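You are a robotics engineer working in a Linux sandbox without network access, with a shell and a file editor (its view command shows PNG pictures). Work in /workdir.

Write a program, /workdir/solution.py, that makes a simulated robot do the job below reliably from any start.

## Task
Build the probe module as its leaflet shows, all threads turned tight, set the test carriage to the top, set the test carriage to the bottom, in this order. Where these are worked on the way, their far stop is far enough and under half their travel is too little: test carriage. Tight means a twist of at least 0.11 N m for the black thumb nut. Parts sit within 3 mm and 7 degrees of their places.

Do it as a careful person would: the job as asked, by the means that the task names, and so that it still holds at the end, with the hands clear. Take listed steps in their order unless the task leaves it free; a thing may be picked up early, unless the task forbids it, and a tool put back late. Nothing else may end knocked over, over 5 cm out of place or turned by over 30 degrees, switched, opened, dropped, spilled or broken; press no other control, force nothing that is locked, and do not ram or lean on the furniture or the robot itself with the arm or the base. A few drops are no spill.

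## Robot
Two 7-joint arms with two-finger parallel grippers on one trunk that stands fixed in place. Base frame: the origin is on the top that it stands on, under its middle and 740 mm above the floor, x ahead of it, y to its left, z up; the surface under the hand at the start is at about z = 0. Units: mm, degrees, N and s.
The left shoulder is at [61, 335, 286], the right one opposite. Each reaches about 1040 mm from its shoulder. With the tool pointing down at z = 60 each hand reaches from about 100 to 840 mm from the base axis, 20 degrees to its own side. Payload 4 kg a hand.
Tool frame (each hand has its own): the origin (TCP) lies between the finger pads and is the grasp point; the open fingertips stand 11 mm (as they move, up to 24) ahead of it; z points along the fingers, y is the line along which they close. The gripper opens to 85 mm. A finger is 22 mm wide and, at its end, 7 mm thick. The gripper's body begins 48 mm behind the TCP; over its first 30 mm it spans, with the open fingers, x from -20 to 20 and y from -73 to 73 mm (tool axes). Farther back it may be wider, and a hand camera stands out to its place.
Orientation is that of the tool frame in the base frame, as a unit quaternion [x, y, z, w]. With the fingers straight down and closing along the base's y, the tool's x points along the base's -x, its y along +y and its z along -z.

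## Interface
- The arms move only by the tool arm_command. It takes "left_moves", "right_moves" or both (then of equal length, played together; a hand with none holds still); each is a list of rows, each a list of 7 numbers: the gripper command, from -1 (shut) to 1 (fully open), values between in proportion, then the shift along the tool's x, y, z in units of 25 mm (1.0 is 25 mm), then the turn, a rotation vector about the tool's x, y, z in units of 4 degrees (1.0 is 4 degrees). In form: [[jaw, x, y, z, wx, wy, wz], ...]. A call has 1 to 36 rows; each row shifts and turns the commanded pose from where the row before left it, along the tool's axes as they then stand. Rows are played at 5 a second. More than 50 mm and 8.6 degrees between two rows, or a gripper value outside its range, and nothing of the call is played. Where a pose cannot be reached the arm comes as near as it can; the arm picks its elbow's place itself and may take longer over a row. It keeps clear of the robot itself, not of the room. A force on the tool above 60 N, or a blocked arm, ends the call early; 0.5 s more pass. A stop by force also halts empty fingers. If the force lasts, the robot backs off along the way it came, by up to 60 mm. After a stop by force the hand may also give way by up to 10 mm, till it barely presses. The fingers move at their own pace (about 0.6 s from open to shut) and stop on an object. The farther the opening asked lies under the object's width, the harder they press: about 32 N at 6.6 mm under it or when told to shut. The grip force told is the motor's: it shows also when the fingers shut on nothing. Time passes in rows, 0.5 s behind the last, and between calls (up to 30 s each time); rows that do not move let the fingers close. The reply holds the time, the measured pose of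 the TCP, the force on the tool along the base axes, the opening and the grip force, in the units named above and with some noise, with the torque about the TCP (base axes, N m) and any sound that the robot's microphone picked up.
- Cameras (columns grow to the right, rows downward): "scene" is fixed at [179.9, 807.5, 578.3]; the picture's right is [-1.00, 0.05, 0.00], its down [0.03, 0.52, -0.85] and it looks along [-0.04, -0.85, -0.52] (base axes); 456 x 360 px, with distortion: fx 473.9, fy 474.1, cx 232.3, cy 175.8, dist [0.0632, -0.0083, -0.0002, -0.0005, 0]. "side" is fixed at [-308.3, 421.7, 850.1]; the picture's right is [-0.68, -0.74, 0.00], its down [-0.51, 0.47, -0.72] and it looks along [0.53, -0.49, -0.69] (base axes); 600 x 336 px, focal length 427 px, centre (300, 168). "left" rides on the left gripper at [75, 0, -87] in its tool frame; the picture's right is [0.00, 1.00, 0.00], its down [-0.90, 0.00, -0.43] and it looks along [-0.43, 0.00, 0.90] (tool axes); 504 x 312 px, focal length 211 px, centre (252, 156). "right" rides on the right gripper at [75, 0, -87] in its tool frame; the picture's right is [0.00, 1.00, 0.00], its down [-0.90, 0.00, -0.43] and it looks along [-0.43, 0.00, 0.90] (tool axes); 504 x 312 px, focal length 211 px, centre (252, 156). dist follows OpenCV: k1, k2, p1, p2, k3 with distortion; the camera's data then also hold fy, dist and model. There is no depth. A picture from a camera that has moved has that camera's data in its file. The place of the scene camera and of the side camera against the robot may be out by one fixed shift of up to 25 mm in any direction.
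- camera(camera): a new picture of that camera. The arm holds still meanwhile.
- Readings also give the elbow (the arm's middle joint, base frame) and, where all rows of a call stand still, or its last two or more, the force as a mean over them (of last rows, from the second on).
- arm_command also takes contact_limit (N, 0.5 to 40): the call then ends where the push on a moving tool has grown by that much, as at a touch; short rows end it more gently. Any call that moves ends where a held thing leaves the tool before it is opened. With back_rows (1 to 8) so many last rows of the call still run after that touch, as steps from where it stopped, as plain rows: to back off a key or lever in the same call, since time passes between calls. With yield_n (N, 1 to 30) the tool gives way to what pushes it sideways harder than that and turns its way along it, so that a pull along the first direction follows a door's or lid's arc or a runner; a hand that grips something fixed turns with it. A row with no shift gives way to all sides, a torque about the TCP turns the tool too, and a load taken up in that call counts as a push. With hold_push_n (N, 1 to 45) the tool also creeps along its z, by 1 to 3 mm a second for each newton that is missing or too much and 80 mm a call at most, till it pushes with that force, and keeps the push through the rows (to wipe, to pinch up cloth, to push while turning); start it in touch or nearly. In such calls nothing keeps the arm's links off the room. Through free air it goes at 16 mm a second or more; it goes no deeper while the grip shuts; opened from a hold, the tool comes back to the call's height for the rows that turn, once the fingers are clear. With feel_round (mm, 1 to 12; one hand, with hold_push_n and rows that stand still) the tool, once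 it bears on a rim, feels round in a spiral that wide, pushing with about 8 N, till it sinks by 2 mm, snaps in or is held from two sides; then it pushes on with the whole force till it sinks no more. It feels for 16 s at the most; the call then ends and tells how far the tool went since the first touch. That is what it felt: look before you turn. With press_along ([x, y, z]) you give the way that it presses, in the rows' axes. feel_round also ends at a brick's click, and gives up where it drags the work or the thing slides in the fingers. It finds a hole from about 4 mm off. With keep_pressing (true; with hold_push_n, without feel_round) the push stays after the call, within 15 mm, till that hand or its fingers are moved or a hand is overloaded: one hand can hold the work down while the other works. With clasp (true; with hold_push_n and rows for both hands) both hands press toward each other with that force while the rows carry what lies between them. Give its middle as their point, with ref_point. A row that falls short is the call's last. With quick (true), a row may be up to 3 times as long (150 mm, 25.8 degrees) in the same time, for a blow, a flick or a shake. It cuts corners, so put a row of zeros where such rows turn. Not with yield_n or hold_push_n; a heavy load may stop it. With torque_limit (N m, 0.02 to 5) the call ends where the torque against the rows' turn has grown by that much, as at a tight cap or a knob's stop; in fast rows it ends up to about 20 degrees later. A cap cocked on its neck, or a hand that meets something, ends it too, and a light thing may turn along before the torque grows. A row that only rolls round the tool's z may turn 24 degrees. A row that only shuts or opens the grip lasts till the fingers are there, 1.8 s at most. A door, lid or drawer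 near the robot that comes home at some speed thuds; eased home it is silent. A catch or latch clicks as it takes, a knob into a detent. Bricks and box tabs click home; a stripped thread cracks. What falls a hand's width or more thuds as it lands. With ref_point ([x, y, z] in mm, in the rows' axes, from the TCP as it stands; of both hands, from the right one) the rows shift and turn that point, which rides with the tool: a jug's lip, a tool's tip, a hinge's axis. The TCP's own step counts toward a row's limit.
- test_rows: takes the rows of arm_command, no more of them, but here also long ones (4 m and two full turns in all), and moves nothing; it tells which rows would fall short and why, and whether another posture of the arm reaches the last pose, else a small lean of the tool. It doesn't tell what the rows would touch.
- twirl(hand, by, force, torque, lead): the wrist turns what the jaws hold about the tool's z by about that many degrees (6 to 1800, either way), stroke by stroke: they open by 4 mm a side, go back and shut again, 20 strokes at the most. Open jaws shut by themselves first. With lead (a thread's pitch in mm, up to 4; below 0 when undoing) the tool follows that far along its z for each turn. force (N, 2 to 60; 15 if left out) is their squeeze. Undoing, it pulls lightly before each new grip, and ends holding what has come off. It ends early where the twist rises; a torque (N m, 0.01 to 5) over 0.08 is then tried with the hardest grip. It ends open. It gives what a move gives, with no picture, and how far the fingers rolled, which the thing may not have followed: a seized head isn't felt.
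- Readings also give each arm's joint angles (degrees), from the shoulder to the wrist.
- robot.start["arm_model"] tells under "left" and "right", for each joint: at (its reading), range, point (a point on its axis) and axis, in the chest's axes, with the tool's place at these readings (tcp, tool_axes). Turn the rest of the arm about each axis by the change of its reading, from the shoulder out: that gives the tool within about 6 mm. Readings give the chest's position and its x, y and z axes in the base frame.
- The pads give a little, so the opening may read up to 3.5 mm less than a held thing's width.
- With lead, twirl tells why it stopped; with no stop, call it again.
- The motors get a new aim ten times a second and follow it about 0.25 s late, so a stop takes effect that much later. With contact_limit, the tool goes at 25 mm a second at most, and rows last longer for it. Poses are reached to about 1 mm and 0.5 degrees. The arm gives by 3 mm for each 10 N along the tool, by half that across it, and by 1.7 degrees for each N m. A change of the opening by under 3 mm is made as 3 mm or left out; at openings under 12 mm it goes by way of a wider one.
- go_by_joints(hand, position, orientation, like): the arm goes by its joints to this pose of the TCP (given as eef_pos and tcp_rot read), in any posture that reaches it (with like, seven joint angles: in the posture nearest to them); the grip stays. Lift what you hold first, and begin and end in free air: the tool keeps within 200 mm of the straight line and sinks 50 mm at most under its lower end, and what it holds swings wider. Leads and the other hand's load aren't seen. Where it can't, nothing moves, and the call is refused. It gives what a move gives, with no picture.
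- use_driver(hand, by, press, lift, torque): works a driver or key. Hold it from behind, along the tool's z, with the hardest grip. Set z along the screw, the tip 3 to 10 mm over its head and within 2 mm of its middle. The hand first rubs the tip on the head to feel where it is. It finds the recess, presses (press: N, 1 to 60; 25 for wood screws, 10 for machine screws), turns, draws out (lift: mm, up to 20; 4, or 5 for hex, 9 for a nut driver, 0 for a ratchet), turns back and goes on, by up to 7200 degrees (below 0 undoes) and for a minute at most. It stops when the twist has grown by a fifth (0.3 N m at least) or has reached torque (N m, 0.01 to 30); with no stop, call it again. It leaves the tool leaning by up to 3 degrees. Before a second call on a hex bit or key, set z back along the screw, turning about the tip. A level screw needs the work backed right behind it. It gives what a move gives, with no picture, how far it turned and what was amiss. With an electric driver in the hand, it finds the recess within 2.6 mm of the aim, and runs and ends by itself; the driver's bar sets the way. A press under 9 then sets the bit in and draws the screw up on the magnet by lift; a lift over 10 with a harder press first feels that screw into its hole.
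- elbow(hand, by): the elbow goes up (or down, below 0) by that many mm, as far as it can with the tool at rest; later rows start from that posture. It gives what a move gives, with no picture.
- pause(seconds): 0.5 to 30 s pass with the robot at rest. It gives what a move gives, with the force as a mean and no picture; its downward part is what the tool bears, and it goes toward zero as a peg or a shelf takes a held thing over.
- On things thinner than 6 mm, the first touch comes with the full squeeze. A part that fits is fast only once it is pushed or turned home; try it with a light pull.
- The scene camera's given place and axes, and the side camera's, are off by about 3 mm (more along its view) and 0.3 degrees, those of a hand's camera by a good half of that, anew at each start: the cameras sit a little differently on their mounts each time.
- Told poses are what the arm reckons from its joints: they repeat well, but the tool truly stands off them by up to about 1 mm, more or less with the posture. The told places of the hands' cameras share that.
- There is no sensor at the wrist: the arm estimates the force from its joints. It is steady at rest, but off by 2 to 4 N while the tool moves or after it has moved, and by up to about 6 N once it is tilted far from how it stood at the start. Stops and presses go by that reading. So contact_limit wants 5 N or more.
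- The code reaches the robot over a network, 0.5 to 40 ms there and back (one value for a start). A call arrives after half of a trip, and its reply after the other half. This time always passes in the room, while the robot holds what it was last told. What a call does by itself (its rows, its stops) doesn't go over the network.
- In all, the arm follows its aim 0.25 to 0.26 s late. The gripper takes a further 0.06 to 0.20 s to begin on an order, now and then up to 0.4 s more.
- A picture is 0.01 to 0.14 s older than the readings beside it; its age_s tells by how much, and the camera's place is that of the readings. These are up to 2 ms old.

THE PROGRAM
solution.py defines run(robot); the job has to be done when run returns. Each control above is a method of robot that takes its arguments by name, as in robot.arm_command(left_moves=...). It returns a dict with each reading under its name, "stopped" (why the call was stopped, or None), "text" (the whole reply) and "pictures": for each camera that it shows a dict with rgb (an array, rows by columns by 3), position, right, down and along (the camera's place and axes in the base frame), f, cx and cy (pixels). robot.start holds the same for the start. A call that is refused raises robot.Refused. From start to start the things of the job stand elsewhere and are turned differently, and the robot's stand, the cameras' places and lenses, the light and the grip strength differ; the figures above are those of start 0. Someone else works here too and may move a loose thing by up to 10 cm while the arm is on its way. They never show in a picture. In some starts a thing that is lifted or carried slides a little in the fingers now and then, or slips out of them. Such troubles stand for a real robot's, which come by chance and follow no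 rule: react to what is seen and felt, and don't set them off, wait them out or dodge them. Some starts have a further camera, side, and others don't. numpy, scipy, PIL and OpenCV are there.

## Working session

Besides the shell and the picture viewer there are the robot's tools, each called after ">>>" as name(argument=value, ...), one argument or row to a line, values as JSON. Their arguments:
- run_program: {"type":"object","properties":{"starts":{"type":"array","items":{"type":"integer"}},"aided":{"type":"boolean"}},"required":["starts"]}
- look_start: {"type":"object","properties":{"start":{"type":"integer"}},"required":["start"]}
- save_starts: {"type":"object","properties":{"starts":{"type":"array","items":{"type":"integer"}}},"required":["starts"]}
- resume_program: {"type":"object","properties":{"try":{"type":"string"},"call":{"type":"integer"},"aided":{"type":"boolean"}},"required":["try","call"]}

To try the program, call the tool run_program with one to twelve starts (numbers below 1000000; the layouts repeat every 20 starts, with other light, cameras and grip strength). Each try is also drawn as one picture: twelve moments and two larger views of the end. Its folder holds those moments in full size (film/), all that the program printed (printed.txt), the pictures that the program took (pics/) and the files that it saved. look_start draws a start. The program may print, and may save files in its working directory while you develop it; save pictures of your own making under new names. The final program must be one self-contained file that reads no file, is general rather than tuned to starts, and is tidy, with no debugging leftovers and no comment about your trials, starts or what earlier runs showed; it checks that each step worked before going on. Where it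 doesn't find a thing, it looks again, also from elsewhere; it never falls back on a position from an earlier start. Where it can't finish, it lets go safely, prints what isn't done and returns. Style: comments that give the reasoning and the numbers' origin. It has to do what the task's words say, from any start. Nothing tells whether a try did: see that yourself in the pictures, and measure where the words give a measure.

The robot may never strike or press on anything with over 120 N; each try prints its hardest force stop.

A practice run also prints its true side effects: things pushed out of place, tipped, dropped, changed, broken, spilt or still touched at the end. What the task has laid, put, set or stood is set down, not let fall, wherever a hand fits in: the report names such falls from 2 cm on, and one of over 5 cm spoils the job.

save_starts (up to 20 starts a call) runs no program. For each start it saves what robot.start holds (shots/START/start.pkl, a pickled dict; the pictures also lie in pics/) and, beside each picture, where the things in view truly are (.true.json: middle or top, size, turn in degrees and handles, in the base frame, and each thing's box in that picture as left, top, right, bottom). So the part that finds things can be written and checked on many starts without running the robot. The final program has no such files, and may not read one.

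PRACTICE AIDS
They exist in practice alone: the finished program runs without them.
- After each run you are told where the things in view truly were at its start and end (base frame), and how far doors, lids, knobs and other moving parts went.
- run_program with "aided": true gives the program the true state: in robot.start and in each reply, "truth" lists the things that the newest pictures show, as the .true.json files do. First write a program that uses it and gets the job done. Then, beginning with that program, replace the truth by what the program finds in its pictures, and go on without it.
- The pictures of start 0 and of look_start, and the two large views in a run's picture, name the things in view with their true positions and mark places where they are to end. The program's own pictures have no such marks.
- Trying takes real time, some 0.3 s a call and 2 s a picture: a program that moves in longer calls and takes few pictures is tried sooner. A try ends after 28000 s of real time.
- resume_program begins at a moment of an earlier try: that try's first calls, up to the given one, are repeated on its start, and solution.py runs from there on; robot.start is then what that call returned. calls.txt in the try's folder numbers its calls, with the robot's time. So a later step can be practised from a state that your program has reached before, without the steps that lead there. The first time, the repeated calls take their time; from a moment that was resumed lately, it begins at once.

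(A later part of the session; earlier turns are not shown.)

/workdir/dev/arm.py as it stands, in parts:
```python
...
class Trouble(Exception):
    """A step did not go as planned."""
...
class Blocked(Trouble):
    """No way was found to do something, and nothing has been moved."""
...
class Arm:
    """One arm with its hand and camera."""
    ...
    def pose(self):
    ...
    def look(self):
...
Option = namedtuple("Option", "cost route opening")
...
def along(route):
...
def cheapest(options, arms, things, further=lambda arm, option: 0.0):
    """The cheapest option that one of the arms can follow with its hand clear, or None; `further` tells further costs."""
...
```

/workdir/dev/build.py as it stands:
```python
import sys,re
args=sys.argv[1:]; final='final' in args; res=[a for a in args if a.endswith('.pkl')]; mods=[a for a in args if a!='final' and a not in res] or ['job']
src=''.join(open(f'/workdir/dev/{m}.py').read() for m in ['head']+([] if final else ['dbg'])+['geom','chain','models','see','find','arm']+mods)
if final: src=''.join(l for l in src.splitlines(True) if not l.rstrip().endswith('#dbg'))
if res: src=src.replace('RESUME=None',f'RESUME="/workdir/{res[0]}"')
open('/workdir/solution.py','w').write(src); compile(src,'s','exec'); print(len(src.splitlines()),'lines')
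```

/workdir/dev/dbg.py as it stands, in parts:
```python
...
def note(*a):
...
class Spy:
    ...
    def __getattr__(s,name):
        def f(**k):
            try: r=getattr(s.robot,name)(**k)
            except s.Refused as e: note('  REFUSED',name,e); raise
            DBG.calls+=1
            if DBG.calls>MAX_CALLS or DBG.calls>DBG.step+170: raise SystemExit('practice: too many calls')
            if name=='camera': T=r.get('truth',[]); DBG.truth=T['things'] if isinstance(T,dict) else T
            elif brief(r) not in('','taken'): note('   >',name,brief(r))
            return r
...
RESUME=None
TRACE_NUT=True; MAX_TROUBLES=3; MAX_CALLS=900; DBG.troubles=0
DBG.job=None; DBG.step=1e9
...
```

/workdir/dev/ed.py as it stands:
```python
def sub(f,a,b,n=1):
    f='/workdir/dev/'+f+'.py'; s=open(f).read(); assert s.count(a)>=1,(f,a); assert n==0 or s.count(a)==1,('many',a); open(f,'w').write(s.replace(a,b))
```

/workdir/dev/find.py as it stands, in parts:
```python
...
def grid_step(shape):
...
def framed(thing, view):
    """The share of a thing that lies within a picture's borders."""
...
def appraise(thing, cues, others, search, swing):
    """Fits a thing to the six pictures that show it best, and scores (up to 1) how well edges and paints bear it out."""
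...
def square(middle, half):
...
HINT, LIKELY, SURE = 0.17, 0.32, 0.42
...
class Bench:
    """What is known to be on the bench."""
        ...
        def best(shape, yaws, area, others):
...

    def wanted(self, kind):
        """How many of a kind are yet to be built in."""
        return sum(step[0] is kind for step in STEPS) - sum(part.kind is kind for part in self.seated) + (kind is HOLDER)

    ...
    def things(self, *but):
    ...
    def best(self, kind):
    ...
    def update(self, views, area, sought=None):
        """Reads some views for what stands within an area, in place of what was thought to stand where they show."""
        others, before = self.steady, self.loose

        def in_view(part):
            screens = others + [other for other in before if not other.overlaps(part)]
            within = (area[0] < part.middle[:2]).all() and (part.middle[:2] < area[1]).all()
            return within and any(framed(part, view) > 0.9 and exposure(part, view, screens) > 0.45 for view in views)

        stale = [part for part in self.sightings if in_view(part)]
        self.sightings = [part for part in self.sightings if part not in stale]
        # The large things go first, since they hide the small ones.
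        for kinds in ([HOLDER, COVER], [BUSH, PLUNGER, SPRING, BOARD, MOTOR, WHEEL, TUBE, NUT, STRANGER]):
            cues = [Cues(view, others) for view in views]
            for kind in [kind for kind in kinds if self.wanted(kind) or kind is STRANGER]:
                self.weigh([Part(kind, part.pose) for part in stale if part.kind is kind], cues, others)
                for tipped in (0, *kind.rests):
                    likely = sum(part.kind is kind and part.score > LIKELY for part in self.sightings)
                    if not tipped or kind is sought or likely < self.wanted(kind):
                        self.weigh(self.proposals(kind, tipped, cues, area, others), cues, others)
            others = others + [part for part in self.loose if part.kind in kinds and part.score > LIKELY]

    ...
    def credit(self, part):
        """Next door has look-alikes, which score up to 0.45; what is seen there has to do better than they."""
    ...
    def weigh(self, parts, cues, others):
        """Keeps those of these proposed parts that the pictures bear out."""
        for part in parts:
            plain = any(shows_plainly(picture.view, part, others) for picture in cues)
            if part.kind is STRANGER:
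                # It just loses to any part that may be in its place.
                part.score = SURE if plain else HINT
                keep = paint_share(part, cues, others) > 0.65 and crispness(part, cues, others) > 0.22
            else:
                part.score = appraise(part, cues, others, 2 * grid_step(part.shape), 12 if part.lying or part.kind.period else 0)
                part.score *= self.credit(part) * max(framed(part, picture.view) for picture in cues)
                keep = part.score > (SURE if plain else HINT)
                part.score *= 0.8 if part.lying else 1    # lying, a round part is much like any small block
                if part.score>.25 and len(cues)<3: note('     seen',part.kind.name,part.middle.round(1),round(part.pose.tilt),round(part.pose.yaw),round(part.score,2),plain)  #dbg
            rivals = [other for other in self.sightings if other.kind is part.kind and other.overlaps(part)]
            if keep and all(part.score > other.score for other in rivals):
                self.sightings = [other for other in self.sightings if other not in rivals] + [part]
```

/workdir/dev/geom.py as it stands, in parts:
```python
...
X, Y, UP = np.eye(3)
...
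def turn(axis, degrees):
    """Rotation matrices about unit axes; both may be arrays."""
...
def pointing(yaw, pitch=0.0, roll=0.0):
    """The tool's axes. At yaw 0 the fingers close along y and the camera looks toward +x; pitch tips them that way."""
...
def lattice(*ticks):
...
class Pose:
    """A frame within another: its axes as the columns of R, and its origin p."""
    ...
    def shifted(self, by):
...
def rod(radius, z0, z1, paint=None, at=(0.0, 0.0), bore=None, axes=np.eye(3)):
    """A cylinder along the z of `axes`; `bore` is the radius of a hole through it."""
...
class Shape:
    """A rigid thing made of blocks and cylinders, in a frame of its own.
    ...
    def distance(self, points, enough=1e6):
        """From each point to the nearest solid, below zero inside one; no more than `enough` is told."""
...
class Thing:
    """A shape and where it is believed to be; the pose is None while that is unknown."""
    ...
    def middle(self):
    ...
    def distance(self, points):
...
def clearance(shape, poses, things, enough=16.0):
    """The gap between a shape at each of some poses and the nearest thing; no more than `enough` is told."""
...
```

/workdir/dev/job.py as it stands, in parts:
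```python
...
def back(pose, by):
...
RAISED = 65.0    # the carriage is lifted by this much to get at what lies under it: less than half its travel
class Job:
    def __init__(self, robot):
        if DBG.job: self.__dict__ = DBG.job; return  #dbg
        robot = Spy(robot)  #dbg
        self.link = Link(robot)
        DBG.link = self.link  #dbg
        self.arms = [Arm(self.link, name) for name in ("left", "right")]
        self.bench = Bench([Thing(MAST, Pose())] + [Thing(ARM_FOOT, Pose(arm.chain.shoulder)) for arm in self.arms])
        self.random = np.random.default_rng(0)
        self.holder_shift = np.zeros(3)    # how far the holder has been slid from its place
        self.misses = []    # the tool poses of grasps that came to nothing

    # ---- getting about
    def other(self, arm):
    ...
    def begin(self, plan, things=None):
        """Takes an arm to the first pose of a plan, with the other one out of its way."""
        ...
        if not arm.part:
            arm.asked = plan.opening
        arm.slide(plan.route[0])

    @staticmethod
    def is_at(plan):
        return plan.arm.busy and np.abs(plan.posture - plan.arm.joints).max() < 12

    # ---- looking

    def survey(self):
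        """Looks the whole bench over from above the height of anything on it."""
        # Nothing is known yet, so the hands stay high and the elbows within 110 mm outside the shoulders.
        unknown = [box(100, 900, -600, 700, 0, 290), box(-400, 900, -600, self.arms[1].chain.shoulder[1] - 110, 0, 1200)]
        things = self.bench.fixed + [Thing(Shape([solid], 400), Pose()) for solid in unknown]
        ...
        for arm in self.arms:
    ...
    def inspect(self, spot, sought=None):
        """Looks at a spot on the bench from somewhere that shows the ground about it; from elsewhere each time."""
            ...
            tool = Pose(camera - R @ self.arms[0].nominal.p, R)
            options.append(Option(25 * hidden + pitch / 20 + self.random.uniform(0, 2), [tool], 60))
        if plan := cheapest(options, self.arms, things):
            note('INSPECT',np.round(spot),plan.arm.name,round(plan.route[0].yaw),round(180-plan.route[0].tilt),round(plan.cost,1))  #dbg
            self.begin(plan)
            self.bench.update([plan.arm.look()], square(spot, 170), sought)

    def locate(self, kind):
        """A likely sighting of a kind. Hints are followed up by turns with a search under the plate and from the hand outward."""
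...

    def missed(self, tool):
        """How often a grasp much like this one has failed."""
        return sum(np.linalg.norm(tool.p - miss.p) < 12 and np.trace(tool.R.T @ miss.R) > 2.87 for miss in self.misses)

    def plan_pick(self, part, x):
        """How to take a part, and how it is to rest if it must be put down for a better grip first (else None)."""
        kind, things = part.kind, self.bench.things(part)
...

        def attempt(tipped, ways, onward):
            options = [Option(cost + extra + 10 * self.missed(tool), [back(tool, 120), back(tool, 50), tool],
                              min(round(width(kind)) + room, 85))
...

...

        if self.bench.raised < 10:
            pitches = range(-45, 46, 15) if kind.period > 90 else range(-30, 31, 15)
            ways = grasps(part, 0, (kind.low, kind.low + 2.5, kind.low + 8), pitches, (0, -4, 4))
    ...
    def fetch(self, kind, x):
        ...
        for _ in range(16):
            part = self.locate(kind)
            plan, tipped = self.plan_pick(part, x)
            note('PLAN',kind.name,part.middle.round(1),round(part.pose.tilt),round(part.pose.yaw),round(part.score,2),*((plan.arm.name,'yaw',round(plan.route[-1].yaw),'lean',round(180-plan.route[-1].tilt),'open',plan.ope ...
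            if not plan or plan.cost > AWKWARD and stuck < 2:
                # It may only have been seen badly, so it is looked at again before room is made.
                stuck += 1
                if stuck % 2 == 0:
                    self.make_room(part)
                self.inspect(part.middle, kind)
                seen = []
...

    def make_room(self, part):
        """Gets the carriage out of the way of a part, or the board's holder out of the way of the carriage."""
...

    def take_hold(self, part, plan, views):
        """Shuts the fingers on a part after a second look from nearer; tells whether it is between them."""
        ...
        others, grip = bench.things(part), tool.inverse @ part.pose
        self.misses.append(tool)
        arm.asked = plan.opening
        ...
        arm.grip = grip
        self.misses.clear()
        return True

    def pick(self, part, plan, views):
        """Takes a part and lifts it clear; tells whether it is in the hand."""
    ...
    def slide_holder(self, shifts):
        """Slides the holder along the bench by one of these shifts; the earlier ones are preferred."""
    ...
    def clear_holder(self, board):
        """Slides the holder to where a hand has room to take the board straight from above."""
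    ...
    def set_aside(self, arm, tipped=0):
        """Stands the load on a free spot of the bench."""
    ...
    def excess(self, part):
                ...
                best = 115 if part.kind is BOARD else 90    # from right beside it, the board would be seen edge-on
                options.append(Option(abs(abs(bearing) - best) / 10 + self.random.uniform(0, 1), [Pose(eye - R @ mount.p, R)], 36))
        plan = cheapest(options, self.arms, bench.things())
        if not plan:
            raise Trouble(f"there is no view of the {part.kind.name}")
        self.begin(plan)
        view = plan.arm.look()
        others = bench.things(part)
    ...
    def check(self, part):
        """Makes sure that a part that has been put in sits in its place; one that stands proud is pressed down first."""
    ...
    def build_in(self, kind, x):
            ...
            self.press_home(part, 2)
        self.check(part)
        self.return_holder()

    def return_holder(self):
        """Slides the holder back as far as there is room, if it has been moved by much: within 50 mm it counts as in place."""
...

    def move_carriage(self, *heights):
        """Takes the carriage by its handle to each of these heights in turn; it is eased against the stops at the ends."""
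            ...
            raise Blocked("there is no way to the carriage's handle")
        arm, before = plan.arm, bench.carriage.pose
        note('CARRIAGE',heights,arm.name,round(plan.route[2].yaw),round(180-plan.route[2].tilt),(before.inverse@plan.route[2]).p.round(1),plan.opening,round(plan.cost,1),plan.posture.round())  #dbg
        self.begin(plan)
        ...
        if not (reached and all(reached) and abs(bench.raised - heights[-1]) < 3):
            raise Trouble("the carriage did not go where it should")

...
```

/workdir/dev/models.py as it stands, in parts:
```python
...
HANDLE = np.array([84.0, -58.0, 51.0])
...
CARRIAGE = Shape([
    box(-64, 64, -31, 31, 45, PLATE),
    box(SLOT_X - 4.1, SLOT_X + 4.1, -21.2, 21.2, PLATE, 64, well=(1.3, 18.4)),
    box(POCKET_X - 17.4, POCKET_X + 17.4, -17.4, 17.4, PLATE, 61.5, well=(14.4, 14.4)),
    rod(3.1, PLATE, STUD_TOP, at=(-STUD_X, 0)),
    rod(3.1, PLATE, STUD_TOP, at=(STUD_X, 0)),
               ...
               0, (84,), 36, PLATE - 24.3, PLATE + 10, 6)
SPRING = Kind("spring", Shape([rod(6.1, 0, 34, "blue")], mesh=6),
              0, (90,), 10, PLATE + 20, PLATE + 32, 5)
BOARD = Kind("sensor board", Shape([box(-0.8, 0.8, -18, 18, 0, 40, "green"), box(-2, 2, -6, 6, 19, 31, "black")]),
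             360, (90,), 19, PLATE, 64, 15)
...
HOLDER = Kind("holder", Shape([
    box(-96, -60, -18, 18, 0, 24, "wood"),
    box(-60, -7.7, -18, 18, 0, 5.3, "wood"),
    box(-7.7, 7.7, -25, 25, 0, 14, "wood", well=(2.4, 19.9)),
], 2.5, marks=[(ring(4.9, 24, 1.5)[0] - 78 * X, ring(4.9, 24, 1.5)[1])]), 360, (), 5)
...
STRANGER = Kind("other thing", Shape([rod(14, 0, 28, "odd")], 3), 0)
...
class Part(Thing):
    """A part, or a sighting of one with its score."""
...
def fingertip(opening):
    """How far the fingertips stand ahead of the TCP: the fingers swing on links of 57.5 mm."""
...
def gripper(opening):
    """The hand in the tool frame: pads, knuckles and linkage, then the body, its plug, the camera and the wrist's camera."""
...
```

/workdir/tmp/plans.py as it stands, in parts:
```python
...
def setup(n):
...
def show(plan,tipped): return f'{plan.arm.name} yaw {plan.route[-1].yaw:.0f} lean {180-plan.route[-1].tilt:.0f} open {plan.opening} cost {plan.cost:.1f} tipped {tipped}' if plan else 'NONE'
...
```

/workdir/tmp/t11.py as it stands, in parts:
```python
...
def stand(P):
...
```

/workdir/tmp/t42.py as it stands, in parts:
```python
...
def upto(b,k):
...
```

View /workdir/tmp/a.png

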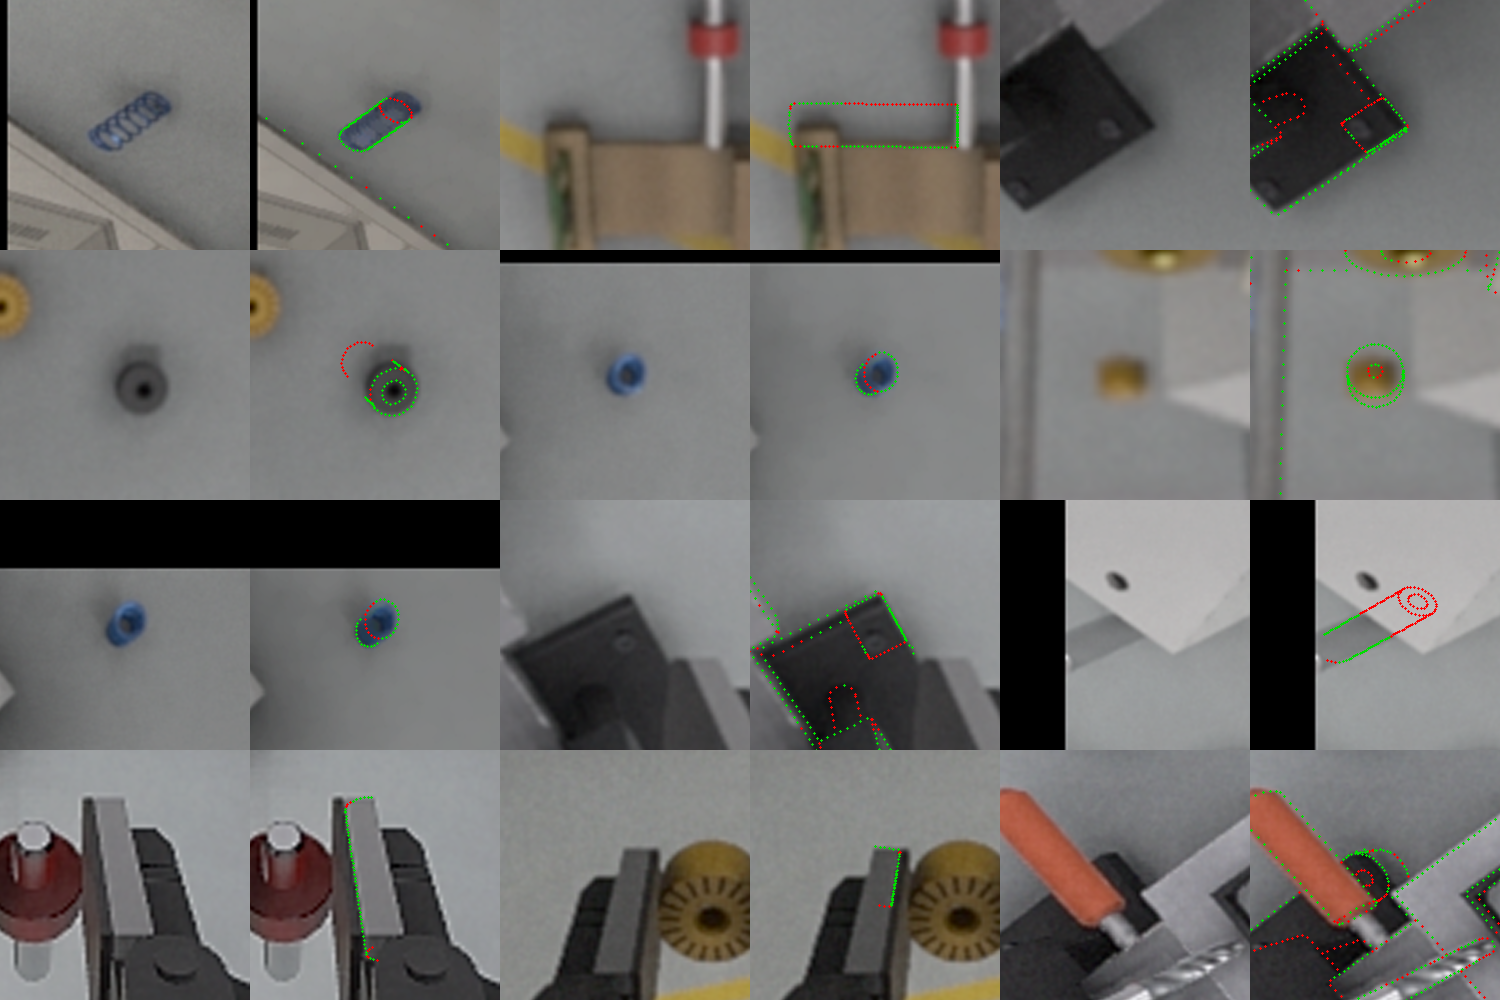

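```bash
cd /workdir/dev && cat > /tmp/e.py <<'E'
from ed import sub
sub('models','''Shape([rod(6.1, 0, 34, "blue")], mesh=6),''','''Shape([rod(6.1, 0, 34, "blue")], 1.0, mesh=6),''')
sub('find','''self.weigh([Part(kind, part.pose) for part in stale''','''self.weigh([Part(kind, part.pose, part.score) for part in stale''')
sub('find','''        """Keeps those of these proposed parts that the pictures bear out."""''','''        """Keeps those of these parts, newly proposed or seen before, that the pictures bear out."""''')
sub('find','''                part.score = appraise(part, cues, others, 2 * grid_step(part.shape), 12 if part.lying or part.kind.period else 0)
                part.score *= self.credit(part) * max(framed(part, picture.view) for picture in cues)
                keep = part.score > (SURE if plain else HINT)
                part.score *= 0.8 if part.lying else 1    # lying, a round part is much like any small block
                if part.score>.25 and len(cues)<3: note('     seen',part.kind.name,part.middle.round(1),round(part.pose.tilt),round(part.pose.yaw),round(part.score,2),plain)  #dbg
''','''                before = part.pose
                score = appraise(part, cues, others, 2 * grid_step(part.shape), 12 if part.lying or part.kind.period else 0)
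                score *= self.credit(part) * max(framed(part, picture.view) for picture in cues)
                keep = score > (HINT if not plain else LIKELY if part.score > SURE else SURE)
                # Lying, a round part is much like any small block; upside down, much like itself.
                score *= 0.8 if part.lying else 0.93 if part.pose.tilt > 90 else 1
                if max(score,part.score)>.25 and len(cues)<3: note('     seen',part.kind.name,part.middle.round(1),round(part.pose.tilt),round(part.pose.yaw),round(score,2),round(part.score,2),plain)  #dbg
                # A poor view does not overrule a good one.
                if not plain and score < 0.75 * part.score:
                    part.pose = before
                part.score = max(score, 0.92 * part.score)
''')
sub('job','''        self.misses = []    # the tool poses of grasps that came to nothing
''','''        self.tries = []    # the tool poses that have been looked or grasped from in this step
''')
sub('job','''    def missed(self, tool):
        """How often a grasp much like this one has failed."""
        return sum(np.linalg.norm(tool.p - miss.p) < 12 and np.trace(tool.R.T @ miss.R) > 2.87 for miss in self.misses)

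''','')
sub('job','''    # ---- looking

''','''    def tried(self, tool):
        """How often a pose within 45 mm and 21 degrees of this one has been tried in this step."""
        return sum(np.linalg.norm(tool.p - other.p) < 45 and np.trace(tool.R.T @ other.R) > 2.87 for other in self.tries)

    # ---- looking

''')
sub('job','10 * self.missed(tool)','10 * self.tried(tool)')
sub('job','self.misses.append(tool)','self.tries.append(tool)')
sub('job','''        self.misses.clear()
''','''        self.tries.pop()
''')
sub('job','''pitch / 20 + self.random.uniform(0, 2), [tool], 60))''','''pitch / 20 + 6 * self.tried(tool), [tool], 60))''')
sub('job','''            self.begin(plan)
            self.bench.update([plan.arm.look()], square(spot, 170), sought)''','''            self.tries += plan.route
            self.begin(plan)
            self.bench.update([plan.arm.look()], square(spot, 170), sought)''')
sub('job','''                options.append(Option(abs(abs(bearing) - best) / 10 + self.random.uniform(0, 1), [Pose(eye - R @ mount.p, R)], 36))
''','''                tool = Pose(eye - R @ mount.p, R)
                options.append(Option(abs(abs(bearing) - best) / 10 + 6 * self.tried(tool), [tool], 36))
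''')
sub('job','''            raise Trouble(f"there is no view of the {part.kind.name}")
''','''            raise Trouble(f"there is no view of the {part.kind.name}")
        self.tries += plan.route
''')
sub('job','''        self.random = np.random.default_rng(0)
''','')
sub('job','''        self.check(part)
        self.return_holder()
''','''        self.check(part)
        self.tries.clear()
        self.return_holder()
''')
# fetch and make_room
sub('job','''        """How to take a part, and how it is to rest if it must be put down for a better grip first (else None)."""''',
'''        """How to take a part for its seat at x, and how it is to rest if it must be put down first (else None).

        With no x, it is only to be put elsewhere.
        """''')
sub('job','''        if self.bench.raised < 10:
            pitches''','''        if x is not None and self.bench.raised < 10:
            pitches''')
sub('job','''            part = self.locate(kind)
            plan, tipped = self.plan_pick(part, x)
''','''            part = self.locate(kind)
            if bench.raised > 10 and not bench.by_carriage(part):
                self.move_carriage(0)
            plan, tipped = self.plan_pick(part, x)
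''')
sub('job','''                if stuck % 2 == 0:
                    self.make_room(part)
''','''                if stuck % 2 == 0:
                    self.make_room(part, stuck // 2)
''')
old=open('/workdir/dev/job.py').read()
a=old.index("    def make_room"); b=old.index("    def take_hold")
new='''    def make_room(self, part, attempt):
        """Gets out of a hand's way what may hinder it at a part: by turns the carriage, and the nearest loose thing."""
        bench = self.bench
        with suppress(Blocked):
            if part.kind is BOARD and not part.lying and attempt % 2:
                self.clear_holder(part)
            elif bench.by_carriage(part) and attempt % 2:
                self.move_carriage(RAISED if bench.raised < 10 else 0)
            else:
                self.clear_about(part.middle, part)

    def clear_about(self, spot, *but):
        """Puts the loose thing that stands nearest to a spot elsewhere, unless it is somebody else's."""
        near = [part for part in self.bench.loose if part.kind is not STRANGER and part not in but
                and 3 < part.distance(spot) < 60 and not (part.kind is BOARD and not part.lying)]
        for part in sorted(near, key=lambda part: part.distance(spot)):
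            note('CLEAR',part.kind.name,part.middle.round())  #dbg
            if part.kind is HOLDER:
                shifts = 30 * turn(UP, np.arange(0, 360.0, 30)) @ X
                return self.slide_holder(sorted(shifts, key=lambda shift: -part.distance(spot - shift))[:4])
            plan, tipped = self.plan_pick(part, None)
            if plan:
                self.begin(plan)
                if self.pick(part, plan, [plan.arm.look()]):
                    self.set_aside(plan.arm, tipped)
                return None
        return None

'''
open('/workdir/dev/job.py','w').write(old[:a]+new+old[b:])
sub('find','''    def wanted(self, kind):''','''    def by_carriage(self, part):
        """Whether a part is so near the carriage's track that raising the carriage gives a hand more room."""
        return CARRIAGE.distance(self.stand.inverse @ part.middle) < 90

    def wanted(self, kind):''')
old=open('/workdir/dev/job.py').read()
a=old.index("    def move_carriage"); b=old.index("        arm, before = plan.arm, bench.carriage.pose\n        note('CARRIAGE'")
new='''    def plan_carriage(self, heights):
        """A way to take the carriage by its handle, and to go to these heights with it."""
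        bench, options = self.bench, []
        bare = Thing(Shape(CARRIAGE.solids[:-1], 2.5), bench.carriage.pose)
        for yaw, lean, outward in lattice([90, -90], [10, 20, 30, 45], [0, 7, 14, 20]):
            # The fingers close across the handle, and lean away from the module.
            R = bench.stand.R @ pointing(yaw, lean * np.sign(yaw))
            tool = Pose(bench.carriage.pose @ (HANDLE - outward * Y) - (fingertip(15) - 9) * R[:, 2], R)
            ends = [tool.shifted((height - bench.raised) * UP) for height in (max(heights), heights[-1])]
            route = [back(tool, 110), back(tool, 50), tool, *ends, back(ends[-1], 110)]
            for opening in (32, 24):
                gap = clearance(gripper(opening), along(route[:3]), [bare] + bench.seated).min()
                if gap > 2:
                    options.append(Option(lean / 15 + outward / 4 + max(0, 10 - gap) + (opening < 30), route, opening))
        return cheapest(options, self.arms, bench.things(bench.carriage, *bench.seated))

    def move_carriage(self, *heights):
        """Takes the carriage by its handle to each of these heights in turn; it is eased against the stops at the ends."""
        bench, handle = self.bench, self.bench.stand @ HANDLE
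        for attempt in range(4):
            if plan := self.plan_carriage(heights):
                break
            # What is in the way may only have been seen badly.
            self.clear_about(handle) if attempt == 2 else self.inspect(handle)
        if not (plan := plan or self.plan_carriage(heights)):
            raise Blocked("there is no way to the carriage's handle")
'''
open('/workdir/dev/job.py','w').write(old[:a]+new+old[b:])
sub('job','''            self.clear_about(handle) if attempt == 2 else self.inspect(handle)
        if not (plan := plan or self.plan_carriage(heights)):
            raise Blocked("there is no way to the carriage's handle")
''','''            if attempt == 2:
                self.clear_about(handle)
            self.inspect(handle)
        else:
            raise Blocked("there is no way to the carriage's handle")
''')
sub('job','''            raise Trouble("the carriage did not go where it should")''','''            self.inspect(handle)
            raise Trouble("the carriage did not go where it should")''')
E
PYTHONPATH=. python /tmp/e.py && cd .. && python dev/build.py && sed -n '/def move_carriage(self, \*/,/# ---- the whole/p' dev/job.py
```

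```text
2134 lines
    def move_carriage(self, *heights):
        """Takes the carriage by its handle to each of these heights in turn; it is eased against the stops at the ends."""
        bench, handle = self.bench, self.bench.stand @ HANDLE
        for attempt in range(4):
            if plan := self.plan_carriage(heights):
                break
            # What is in the way may only have been seen badly.
            if attempt == 2:
                self.clear_about(handle)
            self.inspect(handle)
        else:
            raise Blocked("there is no way to the carriage's handle")
        arm, before = plan.arm, bench.carriage.pose
        note('CARRIAGE',heights,arm.name,round(plan.route[2].yaw),round(180-plan.route[2].tilt),(before.inverse@plan.route[2]).p.round(1),plan.opening,round(plan.cost,1),plan.posture.round())  #dbg
        self.begin(plan)
        views = [arm.look()]
        arm.slide(plan.route[1])
        self.sight_stand(views + [arm.look()])
        tool = bench.carriage.pose @ before.inverse @ plan.route[2]
        arm.slide(back(tool, 30))
        if arm.feel_to((tool, 5)) and np.linalg.norm(arm.pose.p - tool.p) > 3:
            raise Trouble("the fingers met something on their way to the handle")
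        arm.set_opening(0)
        note('  shut',arm.opening,(arm.pose.p-tool.p).round(1),arm.force)  #dbg
        reached = []
        if 11 < arm.opening < 18:
            below = arm.pose.p[2] - bench.raised
            for height in heights:
                way = np.sign(height - bench.raised)
                goal = Pose([*tool.p[:2], below + height], tool.R)
                legs = [(goal.shifted(-8 * way * UP), 5), (goal.shifted(4 * way * UP), 2)] if height in (0, TRAVEL) else [(goal, 5)]
                touched = arm.feel_to(*legs, limit=15)
                self.link.call("pause", seconds=1.0)
                bench.move_carriage(bench.carriage.pose.shifted((np.clip(arm.pose.p[2] - below, 0, TRAVEL) - bench.raised) * UP))
                note('  moved',round(bench.raised,1),touched,arm.force,arm.opening)  #dbg
                arm.look(); note('  truth',true('carriage'))  #dbg
                reached.append(abs(bench.raised - height) < 3)
            # The hand gives way after a touch, and takes the carriage with it.
            if heights[-1] == 0:
                arm.press(4)
            arm.ease()
        arm.set_opening(plan.opening)
        arm.slide(back(arm.aim, 50), pace=(15, 8))
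        views = [arm.look()]
        arm.slide(back(arm.aim, 60))
        self.sight_stand(views + [arm.look()])
        note('  truth',true('carriage'))  #dbg
        if not (reached and all(reached) and abs(bench.raised - heights[-1]) < 3):
            self.inspect(handle)
            raise Trouble("the carriage did not go where it should")

    # ---- the whole
```

```bash
cd /workdir && sed -i 's/DBG.step+170/DBG.step+230/; s/MAX_CALLS=900/MAX_CALLS=1000/' dev/dbg.py && python dev/build.py && cd tmp && export OMP_NUM_THREADS=1 OPENBLAS_NUM_THREADS=1 && cat > t66.py <<'E'
from t42 import *
F,job,b=setup(5); upto(b,5); S.note=print
job.inspect=lambda *a:print('inspect',a)
W=b.best(S.WHEEL); print(b.by_carriage(W)); t=time.time(); p=job.plan_carriage([65]); print(show(p,0),time.time()-t)
S.Bench.confirm=lambda *a:True; F.width=lambda a:14.5
S.Arm.look=lambda s:None; job.pick=lambda part,plan,v:print('pick',show(plan,0)); job.clear_about(b.stand@S.HANDLE); print(time.time()-t)
E
python t66.py
```

```text
2134 lines
True
left yaw 90 lean 10 open 32 cost 11.7 tipped 0 0.609856367111206
CLEAR spacer tube [364.   3.  29.]
pick left yaw -142 lean 55 open 22 cost 46.2 tipped 0
4.72992467880249
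```

>>> run_program(
  starts=[45,37],
  aided=true,
)

```text
start 45: the program ran to its end; ended at 1314 s after 811 calls; force stops 0; side effects: none; picture: runs/029_start45/film.png
truly, at the start (base frame, mm): brass guide bush middle [238.0, 208.0, 10.0], turned -152.0 degrees; red probe plunger middle [413.0, 191.0, 28.0], turned 146.0 degrees; blue coil spring middle [375.0, 191.0, 17.0], turned 54.0 degrees; green sensor board middle [184.0, 135.0, 20.0], turned -78.0 degrees; small square motor middle [113.0, 32.0, 21.0], turned 48.0 degrees; spacer tube middle [364.0, 3.0, 29.0], turned -172.0 degrees; spacer tube middle [374.0, -64.0, 29.0], turned 31.0 degrees; white module cover middle [267.0, -171.0, 30.0], turned -78.0 degrees; yellow encoder wheel middle [252.0, 60.0, 6.0], turned 43.0 degrees; black thumb nut middle [293.0, -299.0, 7.0], turned 18.0 degrees; black thumb nut middle [414.0, -164.0, 7.0], turned 166.0 degrees; test carriage middle [365.0, 53.0, 63.0], slid to 0.0 (shut 0.0, open 150.0); probe module leaflet middle [571.0, -218.0, 133.0], turned -95.0 degrees; purple motor driver middle [355.0, 355.0, 13.0], turned -90.0 degrees; yellow fuse module middle [285.0, 355.0, 14.0], turned -90.0 degrees; purple motor driver middle [355.0, 420.0, 13.0], turned -90.0 degrees
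truly, at the end (base frame, mm): brass guide bush middle [271.0, 55.0, 56.0], turned 163.0 degrees; red probe plunger middle [270.0, 55.0, 60.0], turned 161.0 degrees; blue coil spring middle [270.0, 55.0, 93.0], turned 84.0 degrees; green sensor board middle [292.0, 55.0, 76.0], turned -90.0 degrees; small square motor middle [316.0, 55.0, 77.0], turned -180.0 degrees; spacer tube middle [246.0, 55.0, 85.0], turned 114.0 degrees; spacer tube middle [344.0, 55.0, 85.0], turned -104.0 degrees; white module cover middle [294.0, 55.0, 86.0], turned -90.0 degrees; black thumb nut middle [246.0, 55.0, 124.0], turned -75.0 degrees; black thumb nut middle [344.0, 55.0, 124.0], turned 148.0 degrees; test carriage middle [365.0, 53.0, 64.0], slid to 0.7 (shut 0.0, open 150.0)
truly, parts that move: test carriage slides from 0 (shut) to 150 (open) mm: 0 at the start, 0 to 150 on the way, 0.7 at the end

start 37: the program ran to its end; ended at 400 s after 227 calls; force stops 0; side effects: em wheel is still touched; picture: runs/029_start37/film.png
truly, at the start (base frame, mm): brass guide bush middle [418.0, -64.0, 10.0], turned -106.0 degrees; red probe plunger middle [241.0, 217.0, 34.0], turned 78.0 degrees; blue coil spring middle [365.0, -58.0, 17.0], turned 72.0 degrees; green sensor board middle [281.0, 207.0, 20.0], turned -115.0 degrees; small square motor middle [219.0, 89.0, 21.0], turned 35.0 degrees; spacer tube middle [289.0, -295.0, 29.0], turned -143.0 degrees; spacer tube middle [358.0, -96.0, 29.0], turned -55.0 degrees; white module cover middle [206.0, -38.0, 30.0], turned 69.0 degrees; yellow encoder wheel middle [390.0, 54.0, 6.0], turned -59.0 degrees; black thumb nut middle [297.0, -124.0, 7.0], turned 84.0 degrees; black thumb nut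 middle [297.0, -203.0, 7.0], turned -118.0 degrees; test carriage middle [415.0, 53.0, 63.0], slid to 0.0 (shut 0.0, open 150.0); purple motor driver middle [405.0, 355.0, 13.0], turned -90.0 degrees; wooden parts holder middle [241.0, 226.0, 12.0], turned -115.0 degrees; yellow fuse module middle [335.0, 355.0, 14.0], turned -90.0 degrees; white safety link middle [265.0, 355.0, 14.0], turned -90.0 degrees
truly, at the end (base frame, mm): brass guide bush middle [321.0, 55.0, 118.0], turned -47.0 degrees; red probe plunger middle [321.0, 56.0, 122.0], turned 78.0 degrees; blue coil spring middle [321.0, 55.0, 155.0], turned 163.0 degrees; green sensor board middle [342.0, 55.0, 138.0], turned -90.0 degrees; small square motor middle [366.0, 55.0, 139.0], turned 0.0 degrees; spacer tube middle [289.0, -295.0, 29.0], turned -143.0 degrees; spacer tube middle [358.0, -96.0, 29.0], turned -55.0 degrees; white module cover middle [206.0, -38.0, 30.0], turned 69.0 degrees; yellow encoder wheel middle [338.0, -35.0, 93.0], turned -59.0 degrees; black thumb nut middle [297.0, -124.0, 7.0], turned 84.0 degrees; black thumb nut middle [297.0, -203.0, 7.0], turned -118.0 degrees; test carriage middle [415.0, 53.0, 126.0], slid to 62.5 (shut 0.0, open 150.0); wooden parts holder middle [241.0, 226.0, 12.0], turned -115.0 degrees; probe module leaflet middle [631.0, -183.0, 133.0], turned -89.0 degrees; yellow fuse module middle [335.0, 355.0, 14.0], turned -90.0 degrees; white safety link middle [265.0, 355.0, 14.0], turned -90.0 degrees
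truly, parts that move: test carriage slides from 0 (shut) to 150 (open) mm: 0 at the start, 0 to 62.5 on the way, 62.5 at the end
Stopped, because practice: there is no free spot for the encoder wheel. Not done: the encoder wheel, the spacer tube, the spacer tube, the cover, the thumb nut, the thumb nut, the carriage's run to the top and the bottom.
The hands are not clear, because practice: there is no free spot for the encoder wheel.
```

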